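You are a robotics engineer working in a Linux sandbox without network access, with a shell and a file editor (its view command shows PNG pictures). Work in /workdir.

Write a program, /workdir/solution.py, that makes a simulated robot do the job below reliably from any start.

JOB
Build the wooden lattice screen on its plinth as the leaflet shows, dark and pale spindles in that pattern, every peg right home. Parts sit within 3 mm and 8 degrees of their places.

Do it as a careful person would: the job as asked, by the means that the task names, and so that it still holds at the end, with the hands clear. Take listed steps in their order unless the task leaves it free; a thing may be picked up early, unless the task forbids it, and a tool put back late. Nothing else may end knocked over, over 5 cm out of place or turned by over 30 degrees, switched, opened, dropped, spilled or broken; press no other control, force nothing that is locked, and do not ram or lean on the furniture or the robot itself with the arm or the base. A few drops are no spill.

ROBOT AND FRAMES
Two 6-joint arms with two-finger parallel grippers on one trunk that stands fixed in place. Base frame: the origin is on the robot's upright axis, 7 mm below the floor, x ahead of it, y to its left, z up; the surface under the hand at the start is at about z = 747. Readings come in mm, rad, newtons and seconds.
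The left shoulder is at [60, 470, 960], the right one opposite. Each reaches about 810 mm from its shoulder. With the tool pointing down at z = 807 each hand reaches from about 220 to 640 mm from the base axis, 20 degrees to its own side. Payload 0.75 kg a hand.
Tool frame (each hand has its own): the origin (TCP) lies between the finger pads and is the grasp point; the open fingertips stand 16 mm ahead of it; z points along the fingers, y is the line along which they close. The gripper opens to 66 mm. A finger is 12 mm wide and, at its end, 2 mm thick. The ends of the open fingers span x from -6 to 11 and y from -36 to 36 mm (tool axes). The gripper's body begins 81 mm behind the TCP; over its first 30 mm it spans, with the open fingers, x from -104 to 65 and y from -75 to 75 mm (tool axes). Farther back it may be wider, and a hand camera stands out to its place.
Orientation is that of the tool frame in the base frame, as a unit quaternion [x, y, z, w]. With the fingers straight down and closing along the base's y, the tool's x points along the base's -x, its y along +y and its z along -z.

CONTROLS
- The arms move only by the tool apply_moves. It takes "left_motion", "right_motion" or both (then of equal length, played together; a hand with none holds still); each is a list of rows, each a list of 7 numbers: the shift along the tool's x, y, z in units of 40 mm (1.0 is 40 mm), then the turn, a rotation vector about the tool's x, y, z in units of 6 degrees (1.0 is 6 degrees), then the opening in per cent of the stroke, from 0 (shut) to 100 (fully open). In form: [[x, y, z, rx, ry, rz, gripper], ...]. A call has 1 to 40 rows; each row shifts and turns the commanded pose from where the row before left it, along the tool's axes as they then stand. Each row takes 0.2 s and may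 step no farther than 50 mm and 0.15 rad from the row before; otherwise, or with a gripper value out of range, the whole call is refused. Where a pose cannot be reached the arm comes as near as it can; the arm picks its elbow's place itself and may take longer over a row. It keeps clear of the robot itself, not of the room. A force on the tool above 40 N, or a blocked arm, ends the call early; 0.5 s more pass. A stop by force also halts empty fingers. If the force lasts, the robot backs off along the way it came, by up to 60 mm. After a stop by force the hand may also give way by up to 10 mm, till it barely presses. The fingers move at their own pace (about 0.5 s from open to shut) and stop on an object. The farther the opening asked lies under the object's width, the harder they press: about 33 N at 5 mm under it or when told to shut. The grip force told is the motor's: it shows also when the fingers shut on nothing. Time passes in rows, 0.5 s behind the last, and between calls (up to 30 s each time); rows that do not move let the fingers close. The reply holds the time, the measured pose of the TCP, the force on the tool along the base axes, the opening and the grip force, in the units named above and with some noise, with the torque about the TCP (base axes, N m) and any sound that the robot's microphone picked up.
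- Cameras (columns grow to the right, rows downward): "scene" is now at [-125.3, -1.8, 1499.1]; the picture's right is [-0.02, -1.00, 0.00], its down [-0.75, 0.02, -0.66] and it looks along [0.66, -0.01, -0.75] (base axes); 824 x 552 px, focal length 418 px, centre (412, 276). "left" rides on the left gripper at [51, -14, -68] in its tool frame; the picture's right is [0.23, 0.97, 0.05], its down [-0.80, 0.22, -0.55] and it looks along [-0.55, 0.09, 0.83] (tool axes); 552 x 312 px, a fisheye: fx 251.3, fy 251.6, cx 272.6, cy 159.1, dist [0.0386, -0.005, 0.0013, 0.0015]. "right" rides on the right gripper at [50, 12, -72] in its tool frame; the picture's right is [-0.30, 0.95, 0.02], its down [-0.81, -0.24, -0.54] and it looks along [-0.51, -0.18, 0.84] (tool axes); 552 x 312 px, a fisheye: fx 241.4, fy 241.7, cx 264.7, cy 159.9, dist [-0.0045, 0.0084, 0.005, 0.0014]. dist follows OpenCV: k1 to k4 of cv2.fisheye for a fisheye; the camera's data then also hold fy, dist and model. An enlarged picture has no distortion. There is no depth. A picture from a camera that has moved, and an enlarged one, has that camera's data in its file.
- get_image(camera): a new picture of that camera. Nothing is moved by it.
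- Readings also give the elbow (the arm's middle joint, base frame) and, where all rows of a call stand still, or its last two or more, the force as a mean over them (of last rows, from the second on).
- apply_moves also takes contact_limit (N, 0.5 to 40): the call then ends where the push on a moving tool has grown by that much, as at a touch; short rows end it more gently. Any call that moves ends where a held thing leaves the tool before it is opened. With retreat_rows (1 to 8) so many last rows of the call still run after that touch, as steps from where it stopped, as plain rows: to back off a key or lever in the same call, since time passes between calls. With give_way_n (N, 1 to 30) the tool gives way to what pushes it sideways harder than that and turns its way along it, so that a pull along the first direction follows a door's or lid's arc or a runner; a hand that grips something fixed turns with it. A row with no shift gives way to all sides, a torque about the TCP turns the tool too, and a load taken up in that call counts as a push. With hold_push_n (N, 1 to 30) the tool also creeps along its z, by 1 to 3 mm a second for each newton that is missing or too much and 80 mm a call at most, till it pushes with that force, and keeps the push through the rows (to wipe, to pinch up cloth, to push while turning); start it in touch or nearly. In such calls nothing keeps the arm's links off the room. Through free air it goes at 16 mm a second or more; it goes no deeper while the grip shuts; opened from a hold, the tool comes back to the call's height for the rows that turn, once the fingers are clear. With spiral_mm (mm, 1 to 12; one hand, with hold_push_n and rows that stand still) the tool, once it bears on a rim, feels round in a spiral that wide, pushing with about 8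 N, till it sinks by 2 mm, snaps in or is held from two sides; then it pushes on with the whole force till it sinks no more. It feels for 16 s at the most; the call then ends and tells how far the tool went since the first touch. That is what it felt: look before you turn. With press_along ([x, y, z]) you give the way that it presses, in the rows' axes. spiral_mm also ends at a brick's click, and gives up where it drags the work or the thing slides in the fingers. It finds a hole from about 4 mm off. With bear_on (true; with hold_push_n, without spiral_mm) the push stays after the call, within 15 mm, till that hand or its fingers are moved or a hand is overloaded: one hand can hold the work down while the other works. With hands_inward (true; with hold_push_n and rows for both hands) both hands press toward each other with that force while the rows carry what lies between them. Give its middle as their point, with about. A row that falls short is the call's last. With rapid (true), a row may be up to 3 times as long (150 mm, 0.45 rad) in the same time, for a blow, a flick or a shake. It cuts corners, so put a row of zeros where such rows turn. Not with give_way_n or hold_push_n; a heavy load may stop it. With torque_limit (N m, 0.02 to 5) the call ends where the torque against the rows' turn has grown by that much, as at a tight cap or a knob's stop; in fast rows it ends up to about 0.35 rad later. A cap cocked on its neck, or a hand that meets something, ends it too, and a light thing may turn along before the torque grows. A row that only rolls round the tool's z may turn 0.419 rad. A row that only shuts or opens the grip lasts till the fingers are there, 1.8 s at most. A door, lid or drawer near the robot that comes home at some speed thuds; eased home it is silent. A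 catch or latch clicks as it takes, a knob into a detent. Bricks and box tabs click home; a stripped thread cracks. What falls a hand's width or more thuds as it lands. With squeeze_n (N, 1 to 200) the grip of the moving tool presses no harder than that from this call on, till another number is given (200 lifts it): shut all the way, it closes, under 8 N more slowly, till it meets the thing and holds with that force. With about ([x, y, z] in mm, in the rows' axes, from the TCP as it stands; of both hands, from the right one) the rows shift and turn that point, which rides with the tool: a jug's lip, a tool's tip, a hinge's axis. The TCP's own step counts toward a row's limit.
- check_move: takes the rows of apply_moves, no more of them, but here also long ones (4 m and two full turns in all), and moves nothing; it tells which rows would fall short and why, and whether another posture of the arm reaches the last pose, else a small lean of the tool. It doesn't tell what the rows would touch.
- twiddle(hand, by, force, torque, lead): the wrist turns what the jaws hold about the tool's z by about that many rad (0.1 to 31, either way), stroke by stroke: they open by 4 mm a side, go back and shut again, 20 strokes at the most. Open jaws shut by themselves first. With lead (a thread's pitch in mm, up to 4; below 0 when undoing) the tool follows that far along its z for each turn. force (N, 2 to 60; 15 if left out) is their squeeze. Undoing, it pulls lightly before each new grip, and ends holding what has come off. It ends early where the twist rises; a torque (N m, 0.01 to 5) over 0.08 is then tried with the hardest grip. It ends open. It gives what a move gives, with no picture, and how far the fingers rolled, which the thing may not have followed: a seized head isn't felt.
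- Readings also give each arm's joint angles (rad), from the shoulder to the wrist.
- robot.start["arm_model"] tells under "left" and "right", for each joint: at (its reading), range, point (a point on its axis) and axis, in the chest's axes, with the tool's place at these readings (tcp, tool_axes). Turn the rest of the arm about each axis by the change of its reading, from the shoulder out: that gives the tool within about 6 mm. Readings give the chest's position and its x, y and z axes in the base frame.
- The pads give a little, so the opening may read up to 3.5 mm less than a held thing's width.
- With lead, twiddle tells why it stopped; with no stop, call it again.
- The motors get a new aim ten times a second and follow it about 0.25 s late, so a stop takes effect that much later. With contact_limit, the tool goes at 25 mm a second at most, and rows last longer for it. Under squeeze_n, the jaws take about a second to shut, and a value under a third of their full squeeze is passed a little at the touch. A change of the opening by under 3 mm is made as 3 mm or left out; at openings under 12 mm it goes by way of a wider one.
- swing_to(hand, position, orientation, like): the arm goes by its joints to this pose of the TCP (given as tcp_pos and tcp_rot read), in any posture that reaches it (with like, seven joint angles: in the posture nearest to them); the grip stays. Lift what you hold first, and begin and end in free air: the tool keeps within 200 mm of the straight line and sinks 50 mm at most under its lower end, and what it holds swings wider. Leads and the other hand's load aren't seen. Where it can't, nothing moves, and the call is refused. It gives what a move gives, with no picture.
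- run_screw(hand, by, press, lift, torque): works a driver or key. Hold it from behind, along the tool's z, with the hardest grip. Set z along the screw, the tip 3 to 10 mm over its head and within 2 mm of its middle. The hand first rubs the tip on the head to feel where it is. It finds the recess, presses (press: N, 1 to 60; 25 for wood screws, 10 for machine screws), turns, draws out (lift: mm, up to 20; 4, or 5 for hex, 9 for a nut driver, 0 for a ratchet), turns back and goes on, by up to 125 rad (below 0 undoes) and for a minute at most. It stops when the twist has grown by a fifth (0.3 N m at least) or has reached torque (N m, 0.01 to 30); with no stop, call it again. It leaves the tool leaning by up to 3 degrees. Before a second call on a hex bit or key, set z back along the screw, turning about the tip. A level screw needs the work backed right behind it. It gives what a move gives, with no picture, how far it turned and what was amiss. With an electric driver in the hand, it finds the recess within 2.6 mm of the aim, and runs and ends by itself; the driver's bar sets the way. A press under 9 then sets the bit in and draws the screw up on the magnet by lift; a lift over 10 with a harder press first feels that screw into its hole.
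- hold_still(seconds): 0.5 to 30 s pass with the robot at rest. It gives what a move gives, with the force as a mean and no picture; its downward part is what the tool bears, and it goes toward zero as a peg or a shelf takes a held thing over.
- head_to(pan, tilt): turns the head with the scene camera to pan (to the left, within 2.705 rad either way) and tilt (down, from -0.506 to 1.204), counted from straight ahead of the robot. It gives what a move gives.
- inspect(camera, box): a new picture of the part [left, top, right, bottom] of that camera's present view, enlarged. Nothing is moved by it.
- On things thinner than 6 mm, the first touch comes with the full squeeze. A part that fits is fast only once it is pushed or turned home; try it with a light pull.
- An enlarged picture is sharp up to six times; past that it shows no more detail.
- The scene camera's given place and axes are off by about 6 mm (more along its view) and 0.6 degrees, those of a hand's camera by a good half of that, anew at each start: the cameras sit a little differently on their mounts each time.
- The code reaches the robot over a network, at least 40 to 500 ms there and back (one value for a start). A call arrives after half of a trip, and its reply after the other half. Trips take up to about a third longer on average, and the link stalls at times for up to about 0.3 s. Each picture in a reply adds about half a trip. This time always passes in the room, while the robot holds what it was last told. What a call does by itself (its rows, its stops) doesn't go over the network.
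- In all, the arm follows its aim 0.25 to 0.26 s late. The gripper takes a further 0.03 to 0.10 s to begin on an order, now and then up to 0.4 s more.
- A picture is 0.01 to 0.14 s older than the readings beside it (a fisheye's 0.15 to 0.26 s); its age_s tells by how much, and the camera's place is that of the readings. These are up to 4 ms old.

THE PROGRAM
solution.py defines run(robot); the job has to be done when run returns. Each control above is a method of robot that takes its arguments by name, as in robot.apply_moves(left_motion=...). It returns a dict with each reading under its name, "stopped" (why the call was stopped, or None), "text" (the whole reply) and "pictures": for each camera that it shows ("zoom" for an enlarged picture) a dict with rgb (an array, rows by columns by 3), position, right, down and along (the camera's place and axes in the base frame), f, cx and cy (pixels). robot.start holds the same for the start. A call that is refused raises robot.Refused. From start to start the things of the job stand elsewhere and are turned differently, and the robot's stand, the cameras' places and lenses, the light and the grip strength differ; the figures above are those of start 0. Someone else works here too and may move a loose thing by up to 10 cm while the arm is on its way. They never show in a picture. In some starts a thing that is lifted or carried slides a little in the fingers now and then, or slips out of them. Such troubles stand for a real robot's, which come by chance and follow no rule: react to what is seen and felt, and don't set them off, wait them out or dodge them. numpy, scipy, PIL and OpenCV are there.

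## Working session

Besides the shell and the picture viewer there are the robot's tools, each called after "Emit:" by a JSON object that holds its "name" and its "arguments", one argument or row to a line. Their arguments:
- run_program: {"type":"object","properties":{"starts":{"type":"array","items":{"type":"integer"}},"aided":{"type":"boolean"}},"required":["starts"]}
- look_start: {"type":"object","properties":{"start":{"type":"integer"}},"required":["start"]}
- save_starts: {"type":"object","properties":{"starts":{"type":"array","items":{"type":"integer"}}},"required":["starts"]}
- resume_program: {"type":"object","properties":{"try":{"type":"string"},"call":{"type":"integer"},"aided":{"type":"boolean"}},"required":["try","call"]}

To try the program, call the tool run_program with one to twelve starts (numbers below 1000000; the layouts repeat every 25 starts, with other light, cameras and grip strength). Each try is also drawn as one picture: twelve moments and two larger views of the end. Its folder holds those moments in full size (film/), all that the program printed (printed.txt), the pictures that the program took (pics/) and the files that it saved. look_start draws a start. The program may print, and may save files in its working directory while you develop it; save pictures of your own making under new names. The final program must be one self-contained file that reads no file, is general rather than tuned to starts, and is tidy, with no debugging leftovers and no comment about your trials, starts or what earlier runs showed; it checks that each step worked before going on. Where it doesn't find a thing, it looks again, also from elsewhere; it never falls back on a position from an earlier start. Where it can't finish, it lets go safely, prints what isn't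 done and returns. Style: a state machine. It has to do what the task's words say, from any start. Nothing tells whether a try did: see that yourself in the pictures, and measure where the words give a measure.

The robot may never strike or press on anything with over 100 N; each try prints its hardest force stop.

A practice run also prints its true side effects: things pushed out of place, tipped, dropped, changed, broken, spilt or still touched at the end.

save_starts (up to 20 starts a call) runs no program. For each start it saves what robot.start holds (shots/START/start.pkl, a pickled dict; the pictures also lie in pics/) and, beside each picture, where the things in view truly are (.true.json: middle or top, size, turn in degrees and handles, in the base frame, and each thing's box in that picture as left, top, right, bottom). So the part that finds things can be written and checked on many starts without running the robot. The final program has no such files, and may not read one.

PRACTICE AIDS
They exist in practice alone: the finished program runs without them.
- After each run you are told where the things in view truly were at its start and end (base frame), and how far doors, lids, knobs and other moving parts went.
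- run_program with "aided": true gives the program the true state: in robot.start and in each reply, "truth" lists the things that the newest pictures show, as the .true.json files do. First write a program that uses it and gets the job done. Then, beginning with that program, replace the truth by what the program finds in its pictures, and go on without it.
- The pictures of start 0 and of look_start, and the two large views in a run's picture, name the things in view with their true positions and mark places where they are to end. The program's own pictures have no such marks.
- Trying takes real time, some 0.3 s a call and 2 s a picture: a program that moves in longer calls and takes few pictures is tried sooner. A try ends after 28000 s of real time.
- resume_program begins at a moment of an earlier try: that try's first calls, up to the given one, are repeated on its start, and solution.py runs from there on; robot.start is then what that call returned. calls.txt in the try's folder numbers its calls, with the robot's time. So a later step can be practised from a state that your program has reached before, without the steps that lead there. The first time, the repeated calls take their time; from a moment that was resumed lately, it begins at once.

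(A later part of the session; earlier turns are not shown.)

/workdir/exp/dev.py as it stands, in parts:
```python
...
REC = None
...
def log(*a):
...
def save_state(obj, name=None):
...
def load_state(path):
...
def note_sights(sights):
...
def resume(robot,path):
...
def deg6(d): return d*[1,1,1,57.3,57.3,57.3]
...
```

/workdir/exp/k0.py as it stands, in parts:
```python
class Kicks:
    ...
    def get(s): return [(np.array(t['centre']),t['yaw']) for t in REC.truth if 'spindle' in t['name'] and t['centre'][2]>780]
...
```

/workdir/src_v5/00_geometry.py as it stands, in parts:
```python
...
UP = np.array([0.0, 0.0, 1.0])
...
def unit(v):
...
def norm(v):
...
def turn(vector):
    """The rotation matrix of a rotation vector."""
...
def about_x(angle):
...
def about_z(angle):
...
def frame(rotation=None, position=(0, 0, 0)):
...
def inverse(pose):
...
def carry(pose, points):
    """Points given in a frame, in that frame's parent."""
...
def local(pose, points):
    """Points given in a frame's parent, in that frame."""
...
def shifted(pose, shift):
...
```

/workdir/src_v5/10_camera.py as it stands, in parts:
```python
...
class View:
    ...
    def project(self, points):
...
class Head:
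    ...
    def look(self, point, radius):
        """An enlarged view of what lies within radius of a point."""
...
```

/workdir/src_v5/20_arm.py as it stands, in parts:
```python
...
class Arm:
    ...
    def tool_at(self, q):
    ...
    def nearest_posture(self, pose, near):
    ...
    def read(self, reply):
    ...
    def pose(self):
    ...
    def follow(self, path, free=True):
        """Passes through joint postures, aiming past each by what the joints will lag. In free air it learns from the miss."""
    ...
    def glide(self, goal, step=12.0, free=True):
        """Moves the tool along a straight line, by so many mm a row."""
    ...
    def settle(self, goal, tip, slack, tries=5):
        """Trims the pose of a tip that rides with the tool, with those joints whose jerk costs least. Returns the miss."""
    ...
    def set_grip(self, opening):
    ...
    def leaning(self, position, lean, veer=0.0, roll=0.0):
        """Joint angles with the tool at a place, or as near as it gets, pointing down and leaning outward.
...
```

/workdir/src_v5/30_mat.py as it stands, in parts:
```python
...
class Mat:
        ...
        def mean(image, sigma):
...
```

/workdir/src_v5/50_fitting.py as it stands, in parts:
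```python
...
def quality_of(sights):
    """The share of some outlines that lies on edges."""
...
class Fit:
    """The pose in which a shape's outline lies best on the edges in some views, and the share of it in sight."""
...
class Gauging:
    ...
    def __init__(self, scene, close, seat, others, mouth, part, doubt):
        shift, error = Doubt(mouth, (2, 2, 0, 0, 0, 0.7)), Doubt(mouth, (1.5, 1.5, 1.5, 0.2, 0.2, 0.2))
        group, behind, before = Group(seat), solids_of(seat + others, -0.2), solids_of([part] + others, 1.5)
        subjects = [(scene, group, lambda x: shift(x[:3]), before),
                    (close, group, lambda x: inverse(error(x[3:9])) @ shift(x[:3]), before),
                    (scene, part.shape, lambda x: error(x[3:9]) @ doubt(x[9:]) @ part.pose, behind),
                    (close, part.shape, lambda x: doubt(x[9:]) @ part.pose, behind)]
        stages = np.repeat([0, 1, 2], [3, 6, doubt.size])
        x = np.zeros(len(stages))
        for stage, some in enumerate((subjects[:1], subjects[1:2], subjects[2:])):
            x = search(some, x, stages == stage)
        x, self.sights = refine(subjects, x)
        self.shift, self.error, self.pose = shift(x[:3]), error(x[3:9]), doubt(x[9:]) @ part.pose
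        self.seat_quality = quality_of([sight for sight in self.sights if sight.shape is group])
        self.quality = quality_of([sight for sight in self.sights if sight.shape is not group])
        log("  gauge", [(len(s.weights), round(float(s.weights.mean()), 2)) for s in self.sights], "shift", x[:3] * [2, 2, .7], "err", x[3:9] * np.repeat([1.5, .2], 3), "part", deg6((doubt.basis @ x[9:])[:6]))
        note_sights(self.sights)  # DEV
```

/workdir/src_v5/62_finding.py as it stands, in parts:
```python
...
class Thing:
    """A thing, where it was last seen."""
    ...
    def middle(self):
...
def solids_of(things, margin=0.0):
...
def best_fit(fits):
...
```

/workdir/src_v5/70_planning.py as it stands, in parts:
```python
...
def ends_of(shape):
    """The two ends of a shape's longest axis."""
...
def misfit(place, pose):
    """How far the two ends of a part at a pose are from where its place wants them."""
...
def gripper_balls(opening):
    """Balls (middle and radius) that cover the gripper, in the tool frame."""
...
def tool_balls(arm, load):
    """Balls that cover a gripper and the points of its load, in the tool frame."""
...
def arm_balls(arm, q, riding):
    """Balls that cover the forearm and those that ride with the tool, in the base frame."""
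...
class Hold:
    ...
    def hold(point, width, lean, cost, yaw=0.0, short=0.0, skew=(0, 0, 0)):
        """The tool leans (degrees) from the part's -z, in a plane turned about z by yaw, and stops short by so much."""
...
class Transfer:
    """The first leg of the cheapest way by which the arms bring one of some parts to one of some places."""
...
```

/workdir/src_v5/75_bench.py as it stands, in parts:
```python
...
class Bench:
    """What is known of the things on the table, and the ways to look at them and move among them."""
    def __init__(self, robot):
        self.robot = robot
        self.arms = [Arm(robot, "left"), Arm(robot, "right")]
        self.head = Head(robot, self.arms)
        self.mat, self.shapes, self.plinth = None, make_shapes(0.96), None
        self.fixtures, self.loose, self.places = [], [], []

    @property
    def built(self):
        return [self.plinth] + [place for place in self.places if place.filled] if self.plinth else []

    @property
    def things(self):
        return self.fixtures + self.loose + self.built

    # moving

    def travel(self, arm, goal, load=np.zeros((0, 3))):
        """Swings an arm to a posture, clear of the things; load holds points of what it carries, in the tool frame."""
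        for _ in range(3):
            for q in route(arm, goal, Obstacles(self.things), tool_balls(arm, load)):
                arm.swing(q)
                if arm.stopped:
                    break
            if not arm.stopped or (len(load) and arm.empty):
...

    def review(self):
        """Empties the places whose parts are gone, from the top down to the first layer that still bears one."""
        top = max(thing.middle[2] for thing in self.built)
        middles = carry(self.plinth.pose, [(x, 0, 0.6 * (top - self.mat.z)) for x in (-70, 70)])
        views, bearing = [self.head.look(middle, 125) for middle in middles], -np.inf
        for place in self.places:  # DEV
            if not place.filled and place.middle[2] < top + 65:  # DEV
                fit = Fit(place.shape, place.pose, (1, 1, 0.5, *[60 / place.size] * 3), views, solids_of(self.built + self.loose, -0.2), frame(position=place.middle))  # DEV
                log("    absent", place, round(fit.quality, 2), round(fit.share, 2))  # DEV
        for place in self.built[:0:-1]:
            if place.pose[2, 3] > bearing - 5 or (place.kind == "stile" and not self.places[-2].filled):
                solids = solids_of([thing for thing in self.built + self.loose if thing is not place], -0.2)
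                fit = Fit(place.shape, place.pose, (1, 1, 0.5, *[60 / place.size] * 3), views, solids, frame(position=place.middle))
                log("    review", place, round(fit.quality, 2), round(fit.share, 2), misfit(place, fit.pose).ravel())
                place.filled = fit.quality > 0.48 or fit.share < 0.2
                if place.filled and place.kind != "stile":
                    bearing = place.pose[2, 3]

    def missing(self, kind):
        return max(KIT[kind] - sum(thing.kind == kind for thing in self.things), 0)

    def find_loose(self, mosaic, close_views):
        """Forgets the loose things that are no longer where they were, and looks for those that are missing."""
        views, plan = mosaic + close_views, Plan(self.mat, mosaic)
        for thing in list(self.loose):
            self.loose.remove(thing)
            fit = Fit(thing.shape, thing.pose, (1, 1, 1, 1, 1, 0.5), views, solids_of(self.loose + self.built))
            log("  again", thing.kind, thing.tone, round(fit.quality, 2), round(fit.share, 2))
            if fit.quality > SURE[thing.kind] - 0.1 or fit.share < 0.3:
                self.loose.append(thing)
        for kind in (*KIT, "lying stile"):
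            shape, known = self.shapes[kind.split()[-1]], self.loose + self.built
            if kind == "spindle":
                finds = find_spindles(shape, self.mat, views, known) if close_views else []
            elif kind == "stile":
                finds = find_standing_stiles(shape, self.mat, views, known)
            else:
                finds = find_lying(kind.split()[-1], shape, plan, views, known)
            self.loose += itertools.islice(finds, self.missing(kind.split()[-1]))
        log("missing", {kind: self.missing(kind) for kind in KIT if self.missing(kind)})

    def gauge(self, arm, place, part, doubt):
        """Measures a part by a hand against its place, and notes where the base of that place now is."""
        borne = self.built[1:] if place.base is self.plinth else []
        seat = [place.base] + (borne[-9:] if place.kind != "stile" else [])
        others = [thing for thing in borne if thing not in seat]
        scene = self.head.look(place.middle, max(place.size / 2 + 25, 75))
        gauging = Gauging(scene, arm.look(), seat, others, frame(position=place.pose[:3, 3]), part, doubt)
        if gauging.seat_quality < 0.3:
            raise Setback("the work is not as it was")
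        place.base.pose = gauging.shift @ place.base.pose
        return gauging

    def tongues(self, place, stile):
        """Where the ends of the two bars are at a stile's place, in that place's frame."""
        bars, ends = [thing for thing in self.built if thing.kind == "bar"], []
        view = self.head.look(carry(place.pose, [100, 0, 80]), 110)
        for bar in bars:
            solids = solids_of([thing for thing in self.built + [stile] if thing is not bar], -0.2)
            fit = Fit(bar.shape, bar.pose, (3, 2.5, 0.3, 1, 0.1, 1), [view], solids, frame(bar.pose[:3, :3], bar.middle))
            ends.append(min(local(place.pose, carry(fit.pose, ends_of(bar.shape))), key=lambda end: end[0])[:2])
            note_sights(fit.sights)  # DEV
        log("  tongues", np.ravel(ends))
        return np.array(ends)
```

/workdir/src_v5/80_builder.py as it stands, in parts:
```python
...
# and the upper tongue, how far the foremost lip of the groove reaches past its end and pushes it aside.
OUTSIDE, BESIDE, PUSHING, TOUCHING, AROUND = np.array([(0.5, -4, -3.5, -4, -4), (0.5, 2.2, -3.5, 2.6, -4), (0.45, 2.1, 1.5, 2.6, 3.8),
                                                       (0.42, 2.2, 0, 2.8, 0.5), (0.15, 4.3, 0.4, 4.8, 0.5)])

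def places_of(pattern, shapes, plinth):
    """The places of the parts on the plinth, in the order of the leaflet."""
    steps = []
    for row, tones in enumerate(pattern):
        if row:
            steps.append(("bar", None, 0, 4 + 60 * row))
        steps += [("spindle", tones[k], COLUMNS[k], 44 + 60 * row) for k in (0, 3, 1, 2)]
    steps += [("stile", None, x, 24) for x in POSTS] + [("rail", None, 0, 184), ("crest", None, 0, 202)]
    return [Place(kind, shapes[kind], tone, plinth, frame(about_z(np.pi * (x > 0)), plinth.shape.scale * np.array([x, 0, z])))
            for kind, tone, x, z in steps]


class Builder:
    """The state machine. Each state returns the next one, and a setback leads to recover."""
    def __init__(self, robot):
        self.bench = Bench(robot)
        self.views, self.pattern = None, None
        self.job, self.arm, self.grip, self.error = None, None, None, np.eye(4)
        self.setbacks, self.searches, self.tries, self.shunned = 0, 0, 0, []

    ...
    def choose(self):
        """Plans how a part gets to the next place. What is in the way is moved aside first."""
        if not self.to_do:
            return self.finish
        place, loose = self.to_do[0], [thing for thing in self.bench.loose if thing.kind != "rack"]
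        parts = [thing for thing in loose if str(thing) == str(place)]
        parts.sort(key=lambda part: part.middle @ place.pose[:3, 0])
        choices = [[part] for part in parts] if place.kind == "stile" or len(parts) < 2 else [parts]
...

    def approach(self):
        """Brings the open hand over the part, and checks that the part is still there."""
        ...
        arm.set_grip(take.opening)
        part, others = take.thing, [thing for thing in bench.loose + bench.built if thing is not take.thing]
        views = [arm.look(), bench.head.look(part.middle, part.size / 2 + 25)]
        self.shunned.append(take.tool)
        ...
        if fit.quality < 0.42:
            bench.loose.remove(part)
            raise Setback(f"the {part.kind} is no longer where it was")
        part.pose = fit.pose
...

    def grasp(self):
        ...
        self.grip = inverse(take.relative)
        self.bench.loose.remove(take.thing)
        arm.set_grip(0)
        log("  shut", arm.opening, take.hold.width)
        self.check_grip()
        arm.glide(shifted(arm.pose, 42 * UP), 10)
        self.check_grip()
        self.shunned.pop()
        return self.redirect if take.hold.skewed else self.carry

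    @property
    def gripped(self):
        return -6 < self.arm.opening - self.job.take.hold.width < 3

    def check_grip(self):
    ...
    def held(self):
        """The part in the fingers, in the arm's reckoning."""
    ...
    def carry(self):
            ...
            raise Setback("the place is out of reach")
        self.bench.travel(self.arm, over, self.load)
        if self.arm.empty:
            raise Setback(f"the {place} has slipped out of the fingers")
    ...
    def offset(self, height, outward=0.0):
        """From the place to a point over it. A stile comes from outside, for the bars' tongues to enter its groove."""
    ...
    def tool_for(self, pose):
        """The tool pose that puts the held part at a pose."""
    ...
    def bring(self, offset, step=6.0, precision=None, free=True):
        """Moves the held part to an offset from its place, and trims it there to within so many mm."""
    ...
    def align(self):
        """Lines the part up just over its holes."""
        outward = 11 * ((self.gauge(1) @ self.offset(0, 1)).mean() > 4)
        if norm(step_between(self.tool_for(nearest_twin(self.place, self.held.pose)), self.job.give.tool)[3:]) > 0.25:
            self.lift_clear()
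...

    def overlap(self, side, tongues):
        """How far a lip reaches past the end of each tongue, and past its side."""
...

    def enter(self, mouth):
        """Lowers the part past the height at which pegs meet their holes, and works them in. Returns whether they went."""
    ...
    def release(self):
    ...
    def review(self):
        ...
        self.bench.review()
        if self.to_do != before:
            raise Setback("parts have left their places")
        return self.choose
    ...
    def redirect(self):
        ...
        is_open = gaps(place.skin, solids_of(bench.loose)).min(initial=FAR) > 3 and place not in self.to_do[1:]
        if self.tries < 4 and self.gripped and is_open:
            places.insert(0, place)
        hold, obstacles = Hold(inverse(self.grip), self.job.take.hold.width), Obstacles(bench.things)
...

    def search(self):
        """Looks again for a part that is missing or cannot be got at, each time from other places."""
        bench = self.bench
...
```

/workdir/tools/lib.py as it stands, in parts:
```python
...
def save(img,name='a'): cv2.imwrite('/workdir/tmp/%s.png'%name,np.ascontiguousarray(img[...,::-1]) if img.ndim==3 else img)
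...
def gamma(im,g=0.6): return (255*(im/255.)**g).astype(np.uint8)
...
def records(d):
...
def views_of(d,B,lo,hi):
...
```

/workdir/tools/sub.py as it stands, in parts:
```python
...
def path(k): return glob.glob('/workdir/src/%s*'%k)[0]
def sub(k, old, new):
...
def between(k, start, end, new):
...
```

View /workdir/tmp/a.png

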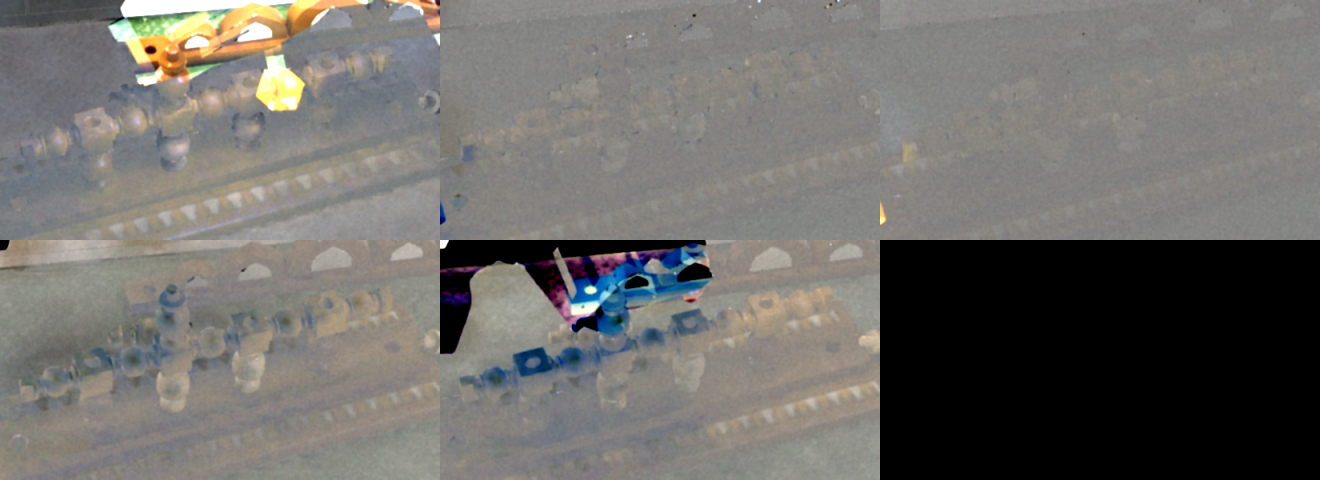

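```bash
cd /workdir && python3 tmp/t1.py 030_start25 355 | sed -n 15,42p; ls runs
```

```text
27.9 stile [280.95 266.06 849.37] [-0.05  0.08  1.  ]
28.3 stile [281.44 265.31 851.76] [-0.05  0.08  1.  ]
leg [0.75 0.55 1.25 0.68 0.54 2.19]
28.3 stile [281.44 265.31 851.76] [-0.05  0.08  1.  ]
30.0 stile [286.3  234.78 841.03] [-0.22  0.19  0.96]
32.0 bar [293.97 201.8  834.85] [-0.38  0.24  0.9 ]
32.0 bar [304.79 167.36 833.66] [-0.51  0.23  0.83]
32.0 bar [318.94 132.57 837.76] [-0.61  0.16  0.78]
32.0 bar [336.46  98.6  847.22] [-0.66  0.07  0.75]
32.0 bar [357.2   66.64 861.94] [-0.66 -0.03  0.75]
32.0 bar [380.86  37.82 881.61] [-0.6  -0.1   0.79]
32.0 bar [407.    13.16 905.75] [-0.51 -0.14  0.85]
32.0 bar [435.06  -6.5  933.67] [-0.39 -0.12  0.92]
32.0 bar [464.4  -20.5  964.58] [-0.25 -0.03  0.97]
32.0 bar [494.35 -28.46 997.58] [-0.13  0.12  0.98]
leg [0.75 0.73 1.25 0.68 0.54 2.19]
32.0 bar [494.35 -28.46 997.58] [-0.13  0.12  0.98]
32.0 bar [494.74 -28.82 986.82] [-0.12  0.11  0.99]
32.0 bar [495.   -29.06 976.05] [-0.11  0.1   0.99]
32.0 bar [495.12 -29.18 965.27] [-0.1   0.09  0.99]
32.0 bar [495.12 -29.17 954.49] [-0.08  0.08  0.99]
32.0 bar [494.99 -29.05 943.72] [-0.07  0.07  1.  ]
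32.0 bar [494.73 -28.81 932.95] [-0.06  0.06  1.  ]
32.0 bar [494.34 -28.45 922.18] [-0.05  0.04  1.  ]
32.0 bar [493.83 -27.97 911.43] [-0.04  0.03  1.  ]
30.0 dark spindle [493.18 -27.37 900.69] [-0.02  0.02  1.  ]
22.3 dark spindle [492.4  -26.65 889.96] [-0.01  0.01  1.  ]
14.5 bar [491.5  -25.81 879.26] [0. 0. 1.]
003_start0
004_start0
005_start0
005_start12
005_start3
005_start5
006_start0
006_start3
006_start5
007_start0
008_start0
008_start12
009_start0
010_start0
011_start0
012_start0
013_start0
014_start0
015_start0
016_start0
016_start1
016_start11
016_start12
016_start14
016_start17
016_start20
016_start3
016_start4
016_start5
016_start7
016_start9
017_start0
017_start5
017_start7
018_start5
019_start5
020_start5
021_start5
022_start5
023_start5
024_start10
024_start13
024_start15
024_start16
024_start18
024_start19
024_start2
024_start21
024_start22
024_start23
024_start6
024_start8
025_start28
025_start33
025_start38
025_start43
025_start45
025_start47
026_start38
027_start38
028_start38
029_start38
030_start25
030_start30
030_start32
030_start37
030_start53
030_start58
031_start25
```

```bash
cd /workdir && cat tools/sub.py; cat > tmp/e1.py <<'E'
exec(open('/workdir/tools/sub.py').read())
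# gauging: hidden is not changed
sub('50','''        self.seat_quality = quality_of([sight for sight in self.sights if sight.shape is group])
''','''        seen = [sight for sight in self.sights if sight.shape is group]
        self.seat_changed = quality_of(seen) < 0.48 and sum(len(sight.weights) for sight in seen) > 80
''')
sub('75','if gauging.seat_quality < 0.3:','if gauging.seat_changed:')
sub('75','''        self.fixtures, self.loose, self.places = [], [], []
''','''        self.fixtures, self.loose, self.places, self.leaning, self.bars = [], [], [], [], []
''')
sub('75','return self.fixtures + self.loose + self.built\n','return self.fixtures + self.loose + self.built + self.leaning\n')
sub('75','sum(thing.kind == kind for thing in self.things), 0)','sum(thing.kind == kind for thing in self.loose + self.built), 0)')
between('75','    def review(self):','    def missing(self','''    def review(self):
        """Empties the places whose parts are gone, from the top down to the first layer that still bears one.

        If the lattice has tipped over on its pegs, leaning holds its parts as they now stand.
        """
        top = max(thing.middle[2] for thing in self.built)
        middles = carry(self.plinth.pose, [(x, 0, 0.6 * (top - self.mat.z)) for x in (-70, 70)])
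        views, bearing = [self.head.look(middle, 125) for middle in middles], -np.inf
        sway = self.sway(views)
        slack, moved = (1, frame()) if sway is None else (3, sway)
        parts = {place: Thing(place.kind, place.shape, moved @ place.pose, place.tone) for place in self.built[1:]}
        for place in self.built[:0:-1]:
            if place.pose[2, 3] > bearing - 5 or (place.kind == "stile" and not self.places[-2].filled):
                part, others = parts[place], [parts.get(thing, thing) for thing in self.built + self.loose if thing is not place]
                fit = Fit(part.shape, part.pose, slack * np.array([1, 1, 0.5, *[60 / part.size] * 3]), views,
                          solids_of(others, -0.2), frame(position=part.middle))
                log("    review", place, round(fit.quality, 2), round(fit.share, 2), misfit(place, fit.pose).ravel())
                part.pose, place.filled = fit.pose, fit.quality > 0.48 or fit.share < 0.2
                if place.filled and place.kind != "stile":
                    bearing = place.pose[2, 3]
        self.leaning = [] if sway is None else [parts[place] for place in self.built[1:]]
        self.bars = self.locate_bars(views, [])

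    def sway(self, views):
        """The move by which the top bar has tipped off its place, or None."""
        hinge = self.plinth.pose @ frame(position=24 * self.plinth.shape.scale * UP)
        for bar in [place for place in self.built if place.kind == "bar"][-1:]:
            starts = [hinge @ frame(about_x(lean)) @ inverse(hinge) @ bar.pose for lean in (0, -0.17, 0.17, -0.34, 0.34)]
            fit = best_fit([Fit(bar.shape, start, (3, 3, 2.5, 4, 1, 1.5), views, about=hinge) for start in starts])
            log("    sway", round(fit.quality, 2), misfit(bar, fit.pose).ravel())
            if fit.quality > 0.5 and norm(misfit(bar, fit.pose).mean(0)) > 5:
                return fit.pose @ inverse(bar.pose)
        return None

    def locate_bars(self, views, others):
        """The ends of the built bars, which have some play, in the plinth's frame."""
        ends = []
        for bar in (place for place in self.built if place.kind == "bar"):
            solids = solids_of([thing for thing in self.built + others if thing is not bar], -0.2)
            fit = Fit(bar.shape, bar.pose, (3, 2.5, 0.3, 1, 0.1, 1), views, solids, frame(bar.pose[:3, :3], bar.middle))
            ends.append(local(self.plinth.pose, carry(fit.pose, ends_of(bar.shape))))
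            note_sights(fit.sights)  # DEV
        return ends

''')
s=open('src/75_bench.py').read(); s=s[:s.index('    def tongues(')]+'''    def tongues(self, place, stile):
        """Where the bars end at a stile's place, in its frame. As the hand may hide them, their y is that of the last review."""
        now = self.locate_bars([self.head.look(carry(place.pose, [110, 0, 80]), 120)], [stile])
        now, before = (local(place.seat, np.array(ends)[:, int(place.seat[0, 3] > 0)]) for ends in (now, self.bars))
        log("  tongues", now[:, :2].ravel(), "reviewed", before[:, :2].ravel())
        return np.c_[now[:, 0], before[:, 1]]
'''; open('src/75_bench.py','w').write(s)

between('80','OUTSIDE, BESIDE, PUSHING','\n\ndef places_of','''OUTSIDE, BESIDE, TOUCHING, AROUND = np.array([(0.5, -4, -3.5, -4, -3.2), (0.5, 2.3, -3.5, 2.5, -3.2),
                                              (0.45, 2.3, 1, 2.5, 2.3), (0.08, 3.7, 1.4, 4, 2.8)])
''')
sub('80','self.setbacks, self.searches, self.tries, self.shunned = 0, 0, 0, []','self.setbacks, self.searches, self.tries, self.shunned, self.engaged = 0, 0, 0, [], False')
sub('80','''        if not self.to_do:
            return self.finish
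''','''        if self.bench.leaning:
            return self.straighten
        if not self.to_do:
            return self.finish
''')
sub('80','''        part, others = take.thing, [thing for thing in bench.loose + bench.built if thing is not take.thing]
''','''        part, others = take.thing, [thing for thing in bench.loose + (bench.leaning or bench.built) if thing is not take.thing]
''')
sub('80','            bench.loose.remove(part)\n','            bench.forget(part)\n')
sub('80','        self.bench.loose.remove(take.thing)\n','        self.bench.forget(take.thing)\n')
sub('75','''    # moving
''','''    def forget(self, part):
        self.loose = [thing for thing in self.loose if thing is not part]

    # moving
''')
sub('80','''        self.check_grip()
        arm.glide(shifted(arm.pose, 42 * UP), 10)
        self.check_grip()
        self.shunned.pop()
        return self.redirect if take.hold.skewed else self.carry
''','''        self.check_grip()
        return self.lift

    def lift(self):
        self.arm.glide(shifted(self.arm.pose, 42 * UP), 10)
        self.check_grip()
        self.shunned.pop()
        return self.redirect if self.job.take.hold.skewed else self.carry
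''')
sub('80','''        self.bench.travel(self.arm, over, self.load)
''','''        self.engaged = False
        self.bench.travel(self.arm, over, self.load)
''')
sub('80','''        outward = 11 * ((self.gauge(1) @ self.offset(0, 1)).mean() > 4)
''','''        outward = 11 * (self.place.tongued and not self.engaged)
        self.gauge(1)
''')
between('80','    def overlap(self','    def enter(self','''    def depths(self, tongues):
        """How far the hindmost lip reaches past the end of each tongue."""
        return local(self.place.pose, carry(self.error @ self.held.pose, self.lip(-self.side)))[:, 0] - tongues[:, 0]

    def at_tongues(self, stage, tongues):
        """The tool pose for a stage of turning a stile in. Each new try pushes the tongues by another measure."""
        scale = self.place.shape.scale
        low, high = tongues + (stage[1:].reshape(2, 2) + [0, 1.1 * self.tries % 2.5 - 3.9 * scale]) * [1, self.side]
        lean = turn(np.cross(UP, np.r_[high - low, 0]) / (60 * scale))
        lip = frame(lean @ about_z(self.side * stage[0]), (*low, 50 * scale))
        return self.tool_for(self.place.pose @ lip @ frame(position=-self.lip(self.side)[0]))

    def pass_through(self, stages, tongues):
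        arm = self.arm
        arm.follow([arm.nearest_posture(self.at_tongues(stage, tongues), arm.joints) for stage in stages])
        log("  stage", stages[-1][0], "lip miss", (carry(arm.pose @ self.grip, self.lip(self.side)) - carry(self.at_tongues(stages[-1], tongues) @ self.grip, self.lip(self.side))).dot(self.place.pose[:3, :2] * [1, self.side]).ravel())

    def engage(self):
        """Brings the stile before the tongues, turned so that one lip of its groove comes first."""
        self.arm.glide(self.at_tongues(OUTSIDE, self.bench.tongues(self.place, self.held)))
        self.gauge(0.5)
        return self.turn_in

    def turn_in(self):
        """Lays one lip against the tongues and turns the other round them. If a bar is pushed along, the stile backs off."""
        tongues, lip = self.bench.tongues(self.place, self.held), self.grip @ frame(position=self.lip(self.side).mean(0))
        for start, stage in ((OUTSIDE, BESIDE), (BESIDE, TOUCHING)):
            self.pass_through(np.linspace(start, stage, 5)[1:], tongues)
            miss = self.arm.settle(self.at_tongues(stage, tongues), lip, (0.7, 0.7, 2.5, 0.012, 0.012, 0.05))
            log("  settled", deg6(miss))
        stages = np.linspace(TOUCHING, AROUND, 10)
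        for way in (stages[1:], *[stages[-1:]] * 3):
            self.pass_through(way, tongues)
            now = self.bench.tongues(self.place, self.held)
            log("  turned: depths", self.depths(now), "pushed", (now - tongues)[:, 0])
            self.engaged = self.depths(now).min() > 1.6
            if self.engaged:
                return self.insert
            if (now - tongues)[:, 0].max() > 1.5:
                break
        self.pass_through(np.vstack([stages[::-1], np.linspace(TOUCHING, BESIDE, 5), OUTSIDE]), tongues)
        return self.try_again

''')
sub('80','''        if self.to_do != before:
''','''        if self.to_do != before or self.bench.leaning:
''')
sub('80','''        if self.tries < 4 and self.gripped and is_open:
''','''        if self.tries < 4 and self.gripped and is_open and not bench.leaning:
''')
sub('80','''    def search(self):
''','''    def straighten(self):
        """Takes a leaning lattice by its last part, and sets it upright."""
        bench, place = self.bench, self.bench.built[-1]
        job = Transfer(bench.arms, bench.leaning[-1:], [place], [thing for thing in bench.things if thing is not place], self.shunned)
        if job.take is None:
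            return self.give_up
        self.job, self.arm = job, job.take.arm
        job.stances = job.obstacles = job.onward = None  # DEV
        log("STRAIGHTEN", job.cost, job.take.hold.name, self.arm.side)
        self.approach()
        self.grasp()
        self.bring(2 * UP, 3, free=False)
        self.bring(-0.5 * UP, 2, free=False)
        bench.leaning = []
        self.release()
        return self.review

    def search(self):
''')
E
python3 tmp/e1.py && python3 tools/build.py dev && python3 tools/names.py; cat exp/k0.py; ls runs/025_start38/st | sort -n | awk '$1+0>560 && $1+0<640' | tr '\n' ' '; cat tools/build.py
```

```text
import glob
def path(k): return glob.glob('/workdir/src/%s*'%k)[0]
def sub(k, old, new):
    s=open(path(k)).read(); assert s.count(old)==1,(k,old,s.count(old)); open(path(k),'w').write(s.replace(old,new))
def between(k, start, end, new):
    s=open(path(k)).read(); i=s.index(start); j=s.index(end,i) if end else len(s); open(path(k),'w').write(s[:i]+new+s[j:])
undefined set()
attrs ['__dict__', '__module__', 'apply_moves', 'basename', 'default_rng', 'flush', 'format_exc', 'get_image', 'head_to', 'hold_still', 'inspect', 'solve', 'stdout', 'svd', 'swing_to']
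unused ['resume', 'on_level', 'greenness', '__str__', '__getattr__', 'persistent_id', '__call__', 'persistent_load']
class Kicks:
    def __init__(s): s.last=s.get(); s.count={}
    def get(s): return [(np.array(t['centre']),t['yaw']) for t in REC.truth if 'spindle' in t['name'] and t['centre'][2]>780]
    def __call__(s,tag):
        now=s.get(); d=[]
        for p,y in s.last:
            q,z=min(now,key=lambda t:norm(t[0]-p)); d.append((abs((z-y+180)%360-180),norm(q-p),p[2]))
        s.last=now; kick=max(x[0] for x in d)>12 or max(x[1] for x in d)>25
        c=s.count.setdefault(tag,[0,0]); c[0]+=1; c[1]+=int(kick)
        if kick: log('KICK',tag,[(int(a),int(b),int(z)) for a,b,z in d if a>4 or b>10])
        return kick
def setup(robot):
    b,n=load_state('/workdir/runs/025_start38/st/595.pkl')
    for a in b.bench.arms: a.read(robot.start)
    arm=b.arm; arm.aim=arm.read_joints-arm.lag(arm.joints,0); arm.bias*=0
    side=(-1,1)[b.job.give.lead_in]
    arm.glide(shifted(arm.pose,b.offset(0,6)),3)
    b.gauge(1.5); b.gauge(0.5); b.bench.sway(UP)
    return b,arm,side
def through(b,side,*stages,sway=0.0):
    st=np.array(stages,float)
    rows=np.vstack([np.linspace(l,s,int(s[0])+1)[1:] for l,s in zip(st,st[1:])])
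    b.arm.follow([b.arm.nearest_posture(b.at_tongues(s,side,sway),b.arm.joints) for s in rows],False)
def bars(b):
    return [local(b.place.pose,np.array(t['centre'])) for t in REC.truth if 'bar' in t['name']]
582.pkl 593.pkl 595.pkl 628.pkl import sys,glob,re
# build.py final | build.py dev [exp.py]
mode=sys.argv[1]
parts=[open(f).read().strip('\n') for f in sorted(glob.glob('/workdir/src/*.py'))]
s='\n\n\n'.join(parts)+'\n'
if mode=='final':
    s=''.join(l for l in s.splitlines(True) if not l.lstrip().startswith('log(') and '# DEV' not in l)
else:
    s+='\n\n'+open('/workdir/exp/dev.py').read()
    for f in sys.argv[2:]: s+='\n\n'+open(f).read()
    s+='\nrun = dev_wrap(run)\n'
compile(s,'solution.py','exec')
open('/workdir/solution.py','w').write(s)
```

```bash
cd /workdir
cat > exp/s1.py <<'E'
Bench.leaning=[]; Bench.bars=[]; Builder.engaged=False
TIPS={8:1,9:-1}
_release=Builder.release
def release(self):
    k=len(self.bench.built)
    if k in TIPS and self.place.base is self.bench.plinth and not self.place.filled:
        s=TIPS.pop(k); arm=self.arm; y=self.bench.plinth.pose[:3,1]
        arm.set_grip(self.job.give.opening+10); self.grip=None; self.place.filled=True
        arm.glide(shifted(arm.pose,14*UP),4); arm.glide(shifted(arm.pose,s*40*y),2,False); arm.glide(shifted(arm.pose,50*UP),5)
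        log('TIPPED',s); return self.choose if s>0 else self.review
    return _release(self)
Builder.release=release
def run(robot):
    b,n=load_state('/workdir/runs/030_start25/st/344.pkl'); REC.n=344
    for a in b.bench.arms: a.read(robot.hold_still(seconds=0.5))
    save_state((b,'recover'),'344.pkl'); resume(robot,'344.pkl')
E
python3 tools/build.py dev exp/s1.py
```

```text
(no output)
```

Emit:
{"name": "resume_program", "arguments": {
  "try": "030_start25",
  "call": 344
}}

```text
start 25: the program ran to its end; ended at 1801 s after 906 calls; force stops 0; side effects: none; picture: runs/032_start25/film.png
truly, at the start (base frame, mm): screen plinth middle [482.0, -7.0, 768.0], turned -71.0 degrees; grooved stile middle [370.0, 269.0, 857.0], turned -106.0 degrees; grooved stile middle [433.0, -358.0, 857.0], turned 70.0 degrees; dark spindle middle [384.0, -278.0, 784.0], turned 18.0 degrees; pale spindle middle [264.0, 327.0, 784.0], turned -90.0 degrees; pale spindle middle [399.0, 386.0, 784.0], turned -135.0 degrees; dark spindle middle [575.0, -252.0, 767.0], turned 9.0 degrees; turned bar middle [319.0, -167.0, 766.0], turned 95.0 degrees; pale spindle middle [440.0, -401.0, 784.0], turned -112.0 degrees; dark spindle middle [277.0, 270.0, 784.0], turned 31.0 degrees; dark spindle middle [478.0, -262.0, 784.0], turned -96.0 degrees; pale spindle middle [483.0, 256.0, 784.0], turned 171.0 degrees; turned bar middle [369.0, -30.0, 766.0], turned -79.0 degrees; dark spindle middle [552.0, -251.0, 784.0], turned -52.0 degrees; pale spindle middle [406.0, 247.0, 784.0], turned -174.0 degrees; pale spindle middle [601.0, -390.0, 784.0], turned 99.0 degrees
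truly, at the end (base frame, mm): screen plinth middle [482.0, -7.0, 768.0], turned -71.0 degrees; grooved stile middle [370.0, 269.0, 857.0], turned -106.0 degrees; grooved stile middle [433.0, -358.0, 857.0], turned 70.0 degrees; dark spindle middle [458.0, 62.0, 798.0], turned 34.0 degrees; pale spindle middle [506.0, -77.0, 855.0], turned 5.0 degrees; pale spindle middle [474.0, 15.0, 911.0], turned -53.0 degrees; dark spindle middle [507.0, -77.0, 911.0], turned -174.0 degrees; turned bar middle [482.0, -8.0, 883.0], turned 109.0 degrees; pale spindle middle [573.0, -96.0, 767.0], turned 20.0 degrees; dark spindle middle [490.0, -31.0, 855.0], turned -122.0 degrees; dark spindle middle [474.0, 16.0, 855.0], turned 33.0 degrees; pale spindle middle [474.0, 16.0, 798.0], turned -175.0 degrees; turned bar middle [482.0, -8.0, 827.0], turned -71.0 degrees; dark spindle middle [506.0, -77.0, 798.0], turned -25.0 degrees; pale spindle middle [458.0, 62.0, 855.0], turned 125.0 degrees; pale spindle middle [490.0, -31.0, 798.0], turned 95.0 degrees
In state align: the work is not as it was.
In state grasp: the pale spindle does not sit in the fingers.
In state align: the work is not as it was.
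In state align: the work is not as it was.
In state review: parts have left their places.
In state lift: the bar does not sit in the fingers.
The screen is not finished. Not in place: pale spindle, stile, stile, rail, crest
```

```bash
cd /workdir; grep -E "SETBACK|AGAIN|REDIRECT|SEARCH|TEXT|TIPPED|STRAIGHT|sway|JOB|missing" runs/032_start25/out.txt | cut -c1-150
```

```text
[356 497s]     sway 0.71 [-0.54  0.22  0.24 -0.06  0.39  0.7 ]
[370 522s] missing {}
[370 522s] JOB 7 pale spindle left cost 1.0 ((0, 0, 0), 24, 0, 0, 0) from [261.17 328.83 783.55] to [458.03  66.04 854.26]  [ 0.27  0.13  2.58  0.86  
[399 565s] JOB 8 pale spindle right cost 2.5 ((0, 0, 0), 70, 0, 0, 0) from [ 535.27 -159.08  772.02] to [508.11 -72.28 854.26]  [ 0.55  0.84  1.21  0.
[434 619s] TIPPED 1
[434 619s] JOB 9 dark spindle left cost 2.6 ((0, 0, 0), -45, 0, 0, 0) from [274.46 271.96 784.05] to [491.16 -26.21 854.26]  [ 0.99  0.64  1.82 -0.34 
[451 644s] SETBACK align the work is not as it was
[465 659s]     sway 0.63 [ 0.01  0.43  1.45 -1.35 -0.05  0.89]
[465 659s] missing {'spindle': 2}
[468 665s] REDIRECT [306.15 259.1  783.81] 0.15284380916983473
[480 680s] JOB 8 pale spindle left cost 3.7 ((0, 0, 0), -45, 0, 0, 0) from [391.67 244.61 801.14] to [458.03  66.06 854.26]  [0.44 0.9  1.2  0.3  1.76
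[490 696s] SETBACK grasp the pale spindle does not sit in the fingers
[504 702s]     sway 0.63 [ 0.25  0.44  1.11 -1.27 -0.1   0.76]
[504 702s] missing {'spindle': 3}
[507 708s] REDIRECT [291.87 150.83 783.81] 0.04521967989497868
[519 725s] JOB 8 pale spindle left cost 0.8 ((0, 0, 0), 24, 0, 0, 0) from [293.34 152.42 784.83] to [458.03  66.06 854.26]  [ 1.09  0.35  2.17 -0.77  
[553 764s] JOB 9 dark spindle left cost 2.9 ((0, 0, 0), -45, 0, 0, 0) from [306.88 256.58 783.41] to [491.33 -26.41 854.26]  [ 0.88  0.73  1.61 -0.25 
[570 788s] SETBACK align the work is not as it was
[584 803s]     sway 0.6 [15.54  5.18  0.08  8.63  2.82  2.31]
[584 803s] missing {'spindle': 3}
[587 809s] REDIRECT [306.15 259.1  783.81] 0.29029925130124357
[600 825s] STRAIGHTEN 1.9734479602231279 ((0, 0, 0), 70, 0, 0, 0) right
[619 859s]     sway 0.55 [-0.42 -0.48  1.62 -0.23 -0.41  0.44]
[619 859s] JOB 9 dark spindle left cost 3.0 ((0, 0, 0), -45, 0, 0, 0) from [306.78 259.19 783.7 ] to [491.28 -26.21 854.26]  [ 0.88  0.74  1.61 -0.26 
[635 882s] SETBACK align the work is not as it was
[649 897s]     sway 0.6 [16.81  5.86 -1.13 12.03  4.21  1.19]
[649 897s] missing {'spindle': 3}
[652 903s] REDIRECT [306.15 259.1  783.81] 0.23332895850426852
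[664 918s] STRAIGHTEN 3.149796632005176 ((0, 0, 0), 40, 0, 0, 0) left
[681 947s]     sway 0.57 [-0.78 -0.61  1.97 -0.16 -0.38  0.9 ]
[681 947s] JOB 9 dark spindle left cost 3.0 ((0, 0, 0), -45, 0, 0, 0) from [306.15 258.78 783.62] to [491.27 -26.21 854.26]  [ 0.88  0.74  1.61 -0.26 
[711 992s] TIPPED -1
[714 995s]     sway 0.55 [-8.58 -2.96  0.84 -9.89 -3.42  1.47]
[714 995s] SETBACK review parts have left their places
[724 995s]     sway 0.54 [-8.07 -3.12  0.85 -9.38 -3.59  1.64]
[738 1018s] missing {}
[738 1018s] STRAIGHTEN 1.6196826495950456 ((0, 0, 0), 33, 0, 0, 0) right
[754 1046s]     sway 0.57 [-1.41 -0.19  1.56 -0.6   0.1   1.06]
[754 1046s] JOB 9 pale spindle left cost 13.2 ((0, 0, 0), 85, 0, 4, 0) from [539.56  88.58 767.63] to [296.26 121.16 765.89] VIA [0.58 0.98 0.96 0.32 
[776 1088s] JOB 9 pale spindle right cost 3.8 ((0, 0, 0), -60, 0, 0, 0) from [289.17 123.71 764.71] to [507.88 -72.37 854.26]  [ 1.21  0.94  1.11 -0.0
[811 1132s]     sway 0.5 [-1.19 -0.2   1.75 -0.75 -0.03  1.11]
[811 1132s] JOB 10 bar left cost 3.4 ((np.float64(-26.0), 0, 11), 36, 0, 0.0, 0) from [ 321.24 -164.82  765.8 ] to [482.93  -3.48 882.54]  [ 1.11  0.9
[820 1146s] TEXT stopped in row 6 (left hand): the held thing left the tool; the commanded pose is now the measured one
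[820 1146s] SETBACK lift the bar does not sit in the fingers
[831 1149s]     sway 0.5 [-1.95 -0.68  2.36 -0.63 -0.2   1.14]
[845 1175s] missing {}
[845 1175s] JOB 10 bar left cost 4.4 ((np.float64(-78.0), 0, 11), 30, 0, 0.0, 0) from [ 321.59 -161.39  766.31] to [482.97  -3.15 882.54]  [ 1.09  0.8
[877 1222s]     sway 0.77 [-1.06  0.01  0.79 -0.39  0.25  0.67]
[877 1222s] JOB 11 dark spindle left cost 1.3 ((0, 0, 0), 24, 0, 0, 0) from [482.06 382.7  788.49] to [457.9   65.6  910.83]  [ 0.03  0.47  1.93  0.64
[909 1258s] JOB 12 dark spindle right cost 3.7 ((0, 0, 0), 70, 0, 0, 0) from [ 578.6  -247.8   765.75] to [507.77 -72.7  910.83]  [0.27 0.95 1.05 0.38
[941 1303s] SEARCH 0 pale spindle
[977 1354s] missing {}
[977 1354s] JOB 13 pale spindle left cost 9.3 ((0, 0, 0), -45, 0, 0, 0) from [543.87  37.1  766.84] to [474.4   19.52 910.83]  [ 0.53  1.06  0.99  0.9
[1010 1426s] SEARCH 0 pale spindle
[1045 1476s] missing {}
[1045 1476s] JOB 14 crest right cost 8.0 ((54, 0, 27), -30, 0, 0.0, -24) from [607.38 -82.06 780.86] to [ 355.61 -279.47  780.74] VIA [0.42 0.95 1.1  
[1058 1505s] REDIRECT [ 355.61 -279.47  780.74] 0.11975514828007092
[1071 1524s] SEARCH 1 pale spindle
[1106 1578s] missing {}
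[1106 1578s] SEARCH 2 pale spindle
[1140 1629s] missing {}
[1140 1629s] SEARCH 3 pale spindle
[1174 1684s] missing {}
[1174 1684s] SEARCH 4 pale spindle
[1208 1738s] missing {}
[1208 1738s] SEARCH 5 pale spindle
[1242 1797s] missing {}
[1242 1797s] SEARCH 6 pale spindle
```

```bash
cd /workdir
cat > tmp/t5.py <<'E'
exec(open('/workdir/tools/lib.py').read())
Bench.leaning=[]
FAR=200.
d='030_start25'; b,n=load_state('runs/%s/st/358.pkl'%d); B=b.bench; a=B.arms[0]
v=views_of(d,B,359,359)[0]; im=gamma(v.rgb,.6).copy()
for p in arm_balls(a,a.joints,gripper_balls(18)):
    c=v.project(p[:3]); cv2.circle(im,tuple(c.astype(int)),int(p[3]*v.f/norm(p[:3]-v.eye)) if p[3]>20 else 2,(0,255,255),1)
save(im)
for n,name,kw,r in records(d):
    if n in(356,357,358): a.read(r); globals()['q%d'%n]=a.joints
t=B.places[5]; riding=tool_balls(a,b.load)
for q0,q1 in((q356,q357),(q357,q358)):
    for s in np.linspace(0,1,11):
        balls=arm_balls(a,q0+s*(q1-q0),riding); top=t.middle+[0,0,22]; g=norm(balls[:,:3]-top)-balls[:,3]-4; k=g.argmin()
        print('%.1f'%s,round(g[k]),riding[k] if k<len(riding) else 'fore',local(t.pose,balls[k,:3]))
E
python3 tmp/t5.py
```

```text
0.0 136 [-110.   16. -135.    9.] [ -69.31 -130.91   38.05]
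0.1 96 [-110.     16.   -109.67    9.  ] [-57.01 -91.18  36.49]
0.2 62 [-110.   16.  -97.    9.] [-46.5  -54.67  44.99]
0.3 48 [-110.    0.  -97.    9.] [-31.87 -33.77  61.69]
0.4 48 [-110.  -16.  -97.    9.] [-20.5  -10.59  78.03]
0.5 64 [-110.  -16.  -97.    9.] [-29.09  18.09  91.15]
0.6 56 [-19.8  -25.55 -44.    10.46] [ -8.68 -56.03  64.18]
0.7 50 [-17.17  -4.51  16.5    2.  ] [ 20.46 -52.52  21.62]
0.8 58 [-19.67  -2.2   26.     2.  ] [ 51.47 -34.61  35.77]
0.9 81 [-16.5   22.75 -33.     8.75] [ 31.49 -37.39 101.61]
1.0 79 [-110.   16.  -97.    9.] [-52.31 -11.25  96.35]
0.0 79 [-110.   16.  -97.    9.] [-52.31 -11.25  96.35]
0.1 73 [-110.   16.  -97.    9.] [-52.34 -11.4   88.91]
0.2 67 [-110.    0.  -97.    9.] [-52.57   4.38  82.28]
0.3 62 [-110.    0.  -97.    9.] [-52.77   4.13  74.73]
0.4 57 [-110.    0.  -97.    9.] [-53.06   3.83  67.19]
0.5 52 [-110.    0.  -97.    9.] [-53.45   3.48  59.65]
0.6 47 [-93.   0. -97.   9.] [-42.62   2.81  64.8 ]
0.7 43 [-93.   0. -97.   9.] [-43.04   2.44  57.13]
0.8 38 [-76.   0. -97.   9.] [-31.91   1.89  61.85]
0.9 33 [-76.   0. -97.   9.] [-32.37   1.5   54.05]
1.0 28 [-76.   0. -97.   9.] [-32.92   1.05  46.25]
```

View /workdir/tmp/a.png

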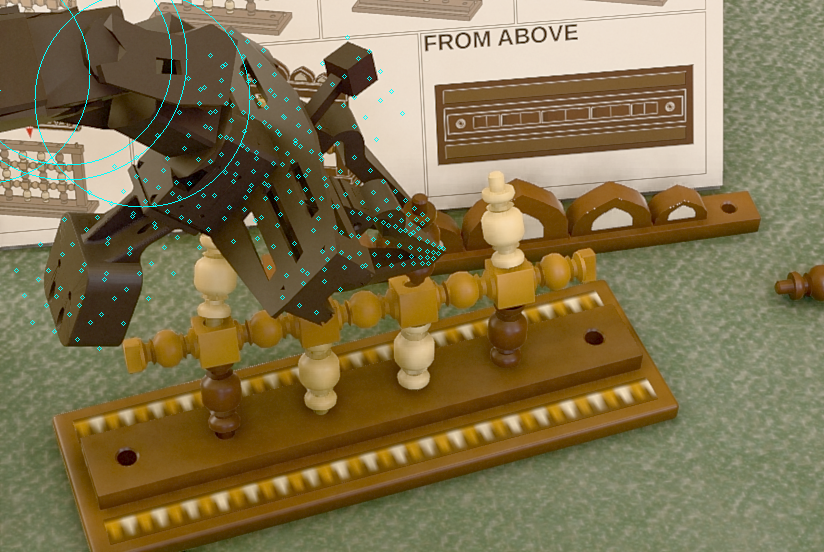

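```bash
cd /workdir && cat > tmp/t6.py <<'E'
exec(open('/workdir/tools/lib.py').read())
rows=[]
for d in sorted(os.path.basename(x) for x in glob.glob('runs/030_*')+glob.glob('runs/025_*')):
    b,n=load_state(sorted(glob.glob('runs/%s/st/*.pkl'%d))[0]); A={a.side:a for a in b.bench.arms}; prev=None; R=[]
    for n,name,kw,r in records(d):
        if name=='swing_to':
            a=A[kw['hand']]; q0=a.read_joints; q1=np.delete(kw['like'],2); P=[a.tool_at(q) for q in np.linspace(q0,q1,21)]
            g=np.array([p[2,:3] for p in P]); ang=lambda u:np.degrees(np.arccos(np.clip(g@u,-1,1)))
            tilt=ang(g[0]).max(); end=ang(g[0])[-1]; T=np.array([p[:3,3] for p in P]); sink=min(T[0,2],T[-1,2])-T[:,2].min(); u=unit(T[-1]-T[0]); off=norm(np.cross(T-T[0],u)).max()
            ok=isinstance(r,dict)
            if prev=='swing_to' or not ok: R.append((int(d[9:]),n,r['clock']-clock if ok else -1,np.abs(q1-q0).max(),norm(np.diff(T,axis=0)).sum(),load[a.side],tilt,end,sink,off,np.abs(q1-q0).argmax()))
        if isinstance(r,dict):
            prev=name; clock=r.get('clock',0)
            if 'left_tcp_pos' in r:
                for a in A.values(): a.read(r)
                load={s:r[s+'_finger_force']>5 for s in A}
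    rows+=R
rows=np.array(rows,float); np.save('tmp/swings.npy',rows); print(len(rows))
ok=rows[rows[:,2]>0]; X=np.c_[ok[:,3],ok[:,4]]
im=np.full((500,1200,3),255,np.uint8)
for r in ok:
    c=(255,0,0) if r[5] else (0,0,255); base=np.percentile(ok[ok[:,0]==r[0],2],10)
    cv2.circle(im,(int(20+r[3]*130),int(480-(r[2]-base)*60)),2,c,-1); cv2.circle(im,(int(620+r[4]*.6),int(480-(r[2]-base)*60)),2,c,-1)
    if r[0]==25 and r[1]==357: cv2.circle(im,(int(20+r[3]*130),int(480-(r[2]-base)*60)),7,(0,160,0),1)
save(im)
print('refused'); print(rows[rows[:,2]<0][::4].round(1))
E
python3 tmp/t6.py
```

```text
728
refused
[[  28.   102.    -1.     1.3  369.6    1.    10.5   10.5    0.    43.8    4. ]
 [  28.   666.    -1.     2.1  509.2    1.    97.    97.     0.7  161.2    4. ]
 [  33.   231.    -1.     2.1  344.7    1.    28.     7.2    7.    92.5    5. ]
 [  33.   468.    -1.     2.2  365.7    1.    24.5   11.2    0.   122.9    5. ]
 [  33.   756.    -1.     3.2  241.2    1.    90.1   17.5   22.5   56.2    5. ]
 [  38.   420.    -1.     3.1  463.7    1.    30.3   28.2    6.5   78.5    5. ]
 [  38.   989.    -1.     2.   290.     1.    25.8   25.8    0.    54.9    4. ]
 [  43.   499.    -1.     3.1  486.9    1.    32.6   26.7    4.5   91.3    5. ]
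 [  45.   448.    -1.     1.3  378.3    1.    24.7   24.7    0.    54.5    3. ]
 [  45.   725.    -1.     2.5  765.4    1.   120.4  120.4    0.   205.3    4. ]
 [  25.    95.    -1.     1.9  377.8    1.    16.6    6.6    0.    37.2    3. ]
 [  25.   555.    -1.     3.9  442.6    1.    49.6   18.7   56.3  100.     5. ]
 [  25.  1064.    -1.     2.6  305.3    1.    69.4   69.4    0.    53.8    5. ]
 [  30.   508.    -1.     2.1  357.     1.    88.    88.     0.    53.5    5. ]
 [  32.   267.    -1.     1.6  476.2    1.    22.5   11.8    0.   120.3    3. ]
 [  32.   466.    -1.     2.6  354.9    1.    42.4   42.4    0.    94.7    5. ]
 [  32.   759.    -1.     2.1  694.7    1.    59.8   49.3    0.   216.9    4. ]
 [  37.   502.    -1.     2.1  305.1    1.    94.7   94.7   14.2   72.6    4. ]
 [  53.   478.    -1.     1.4  311.6    1.    24.3   24.3    0.    28.4    2. ]
 [  53.   939.    -1.     2.8  472.     1.   108.    63.7    0.    46.3    5. ]
 [  58.   307.    -1.     1.3  334.6    1.    23.7   23.7    0.    48.2    2. ]
 [  58.   636.    -1.     1.8  348.9    1.    15.8    5.8    0.    96.6    3. ]]
```

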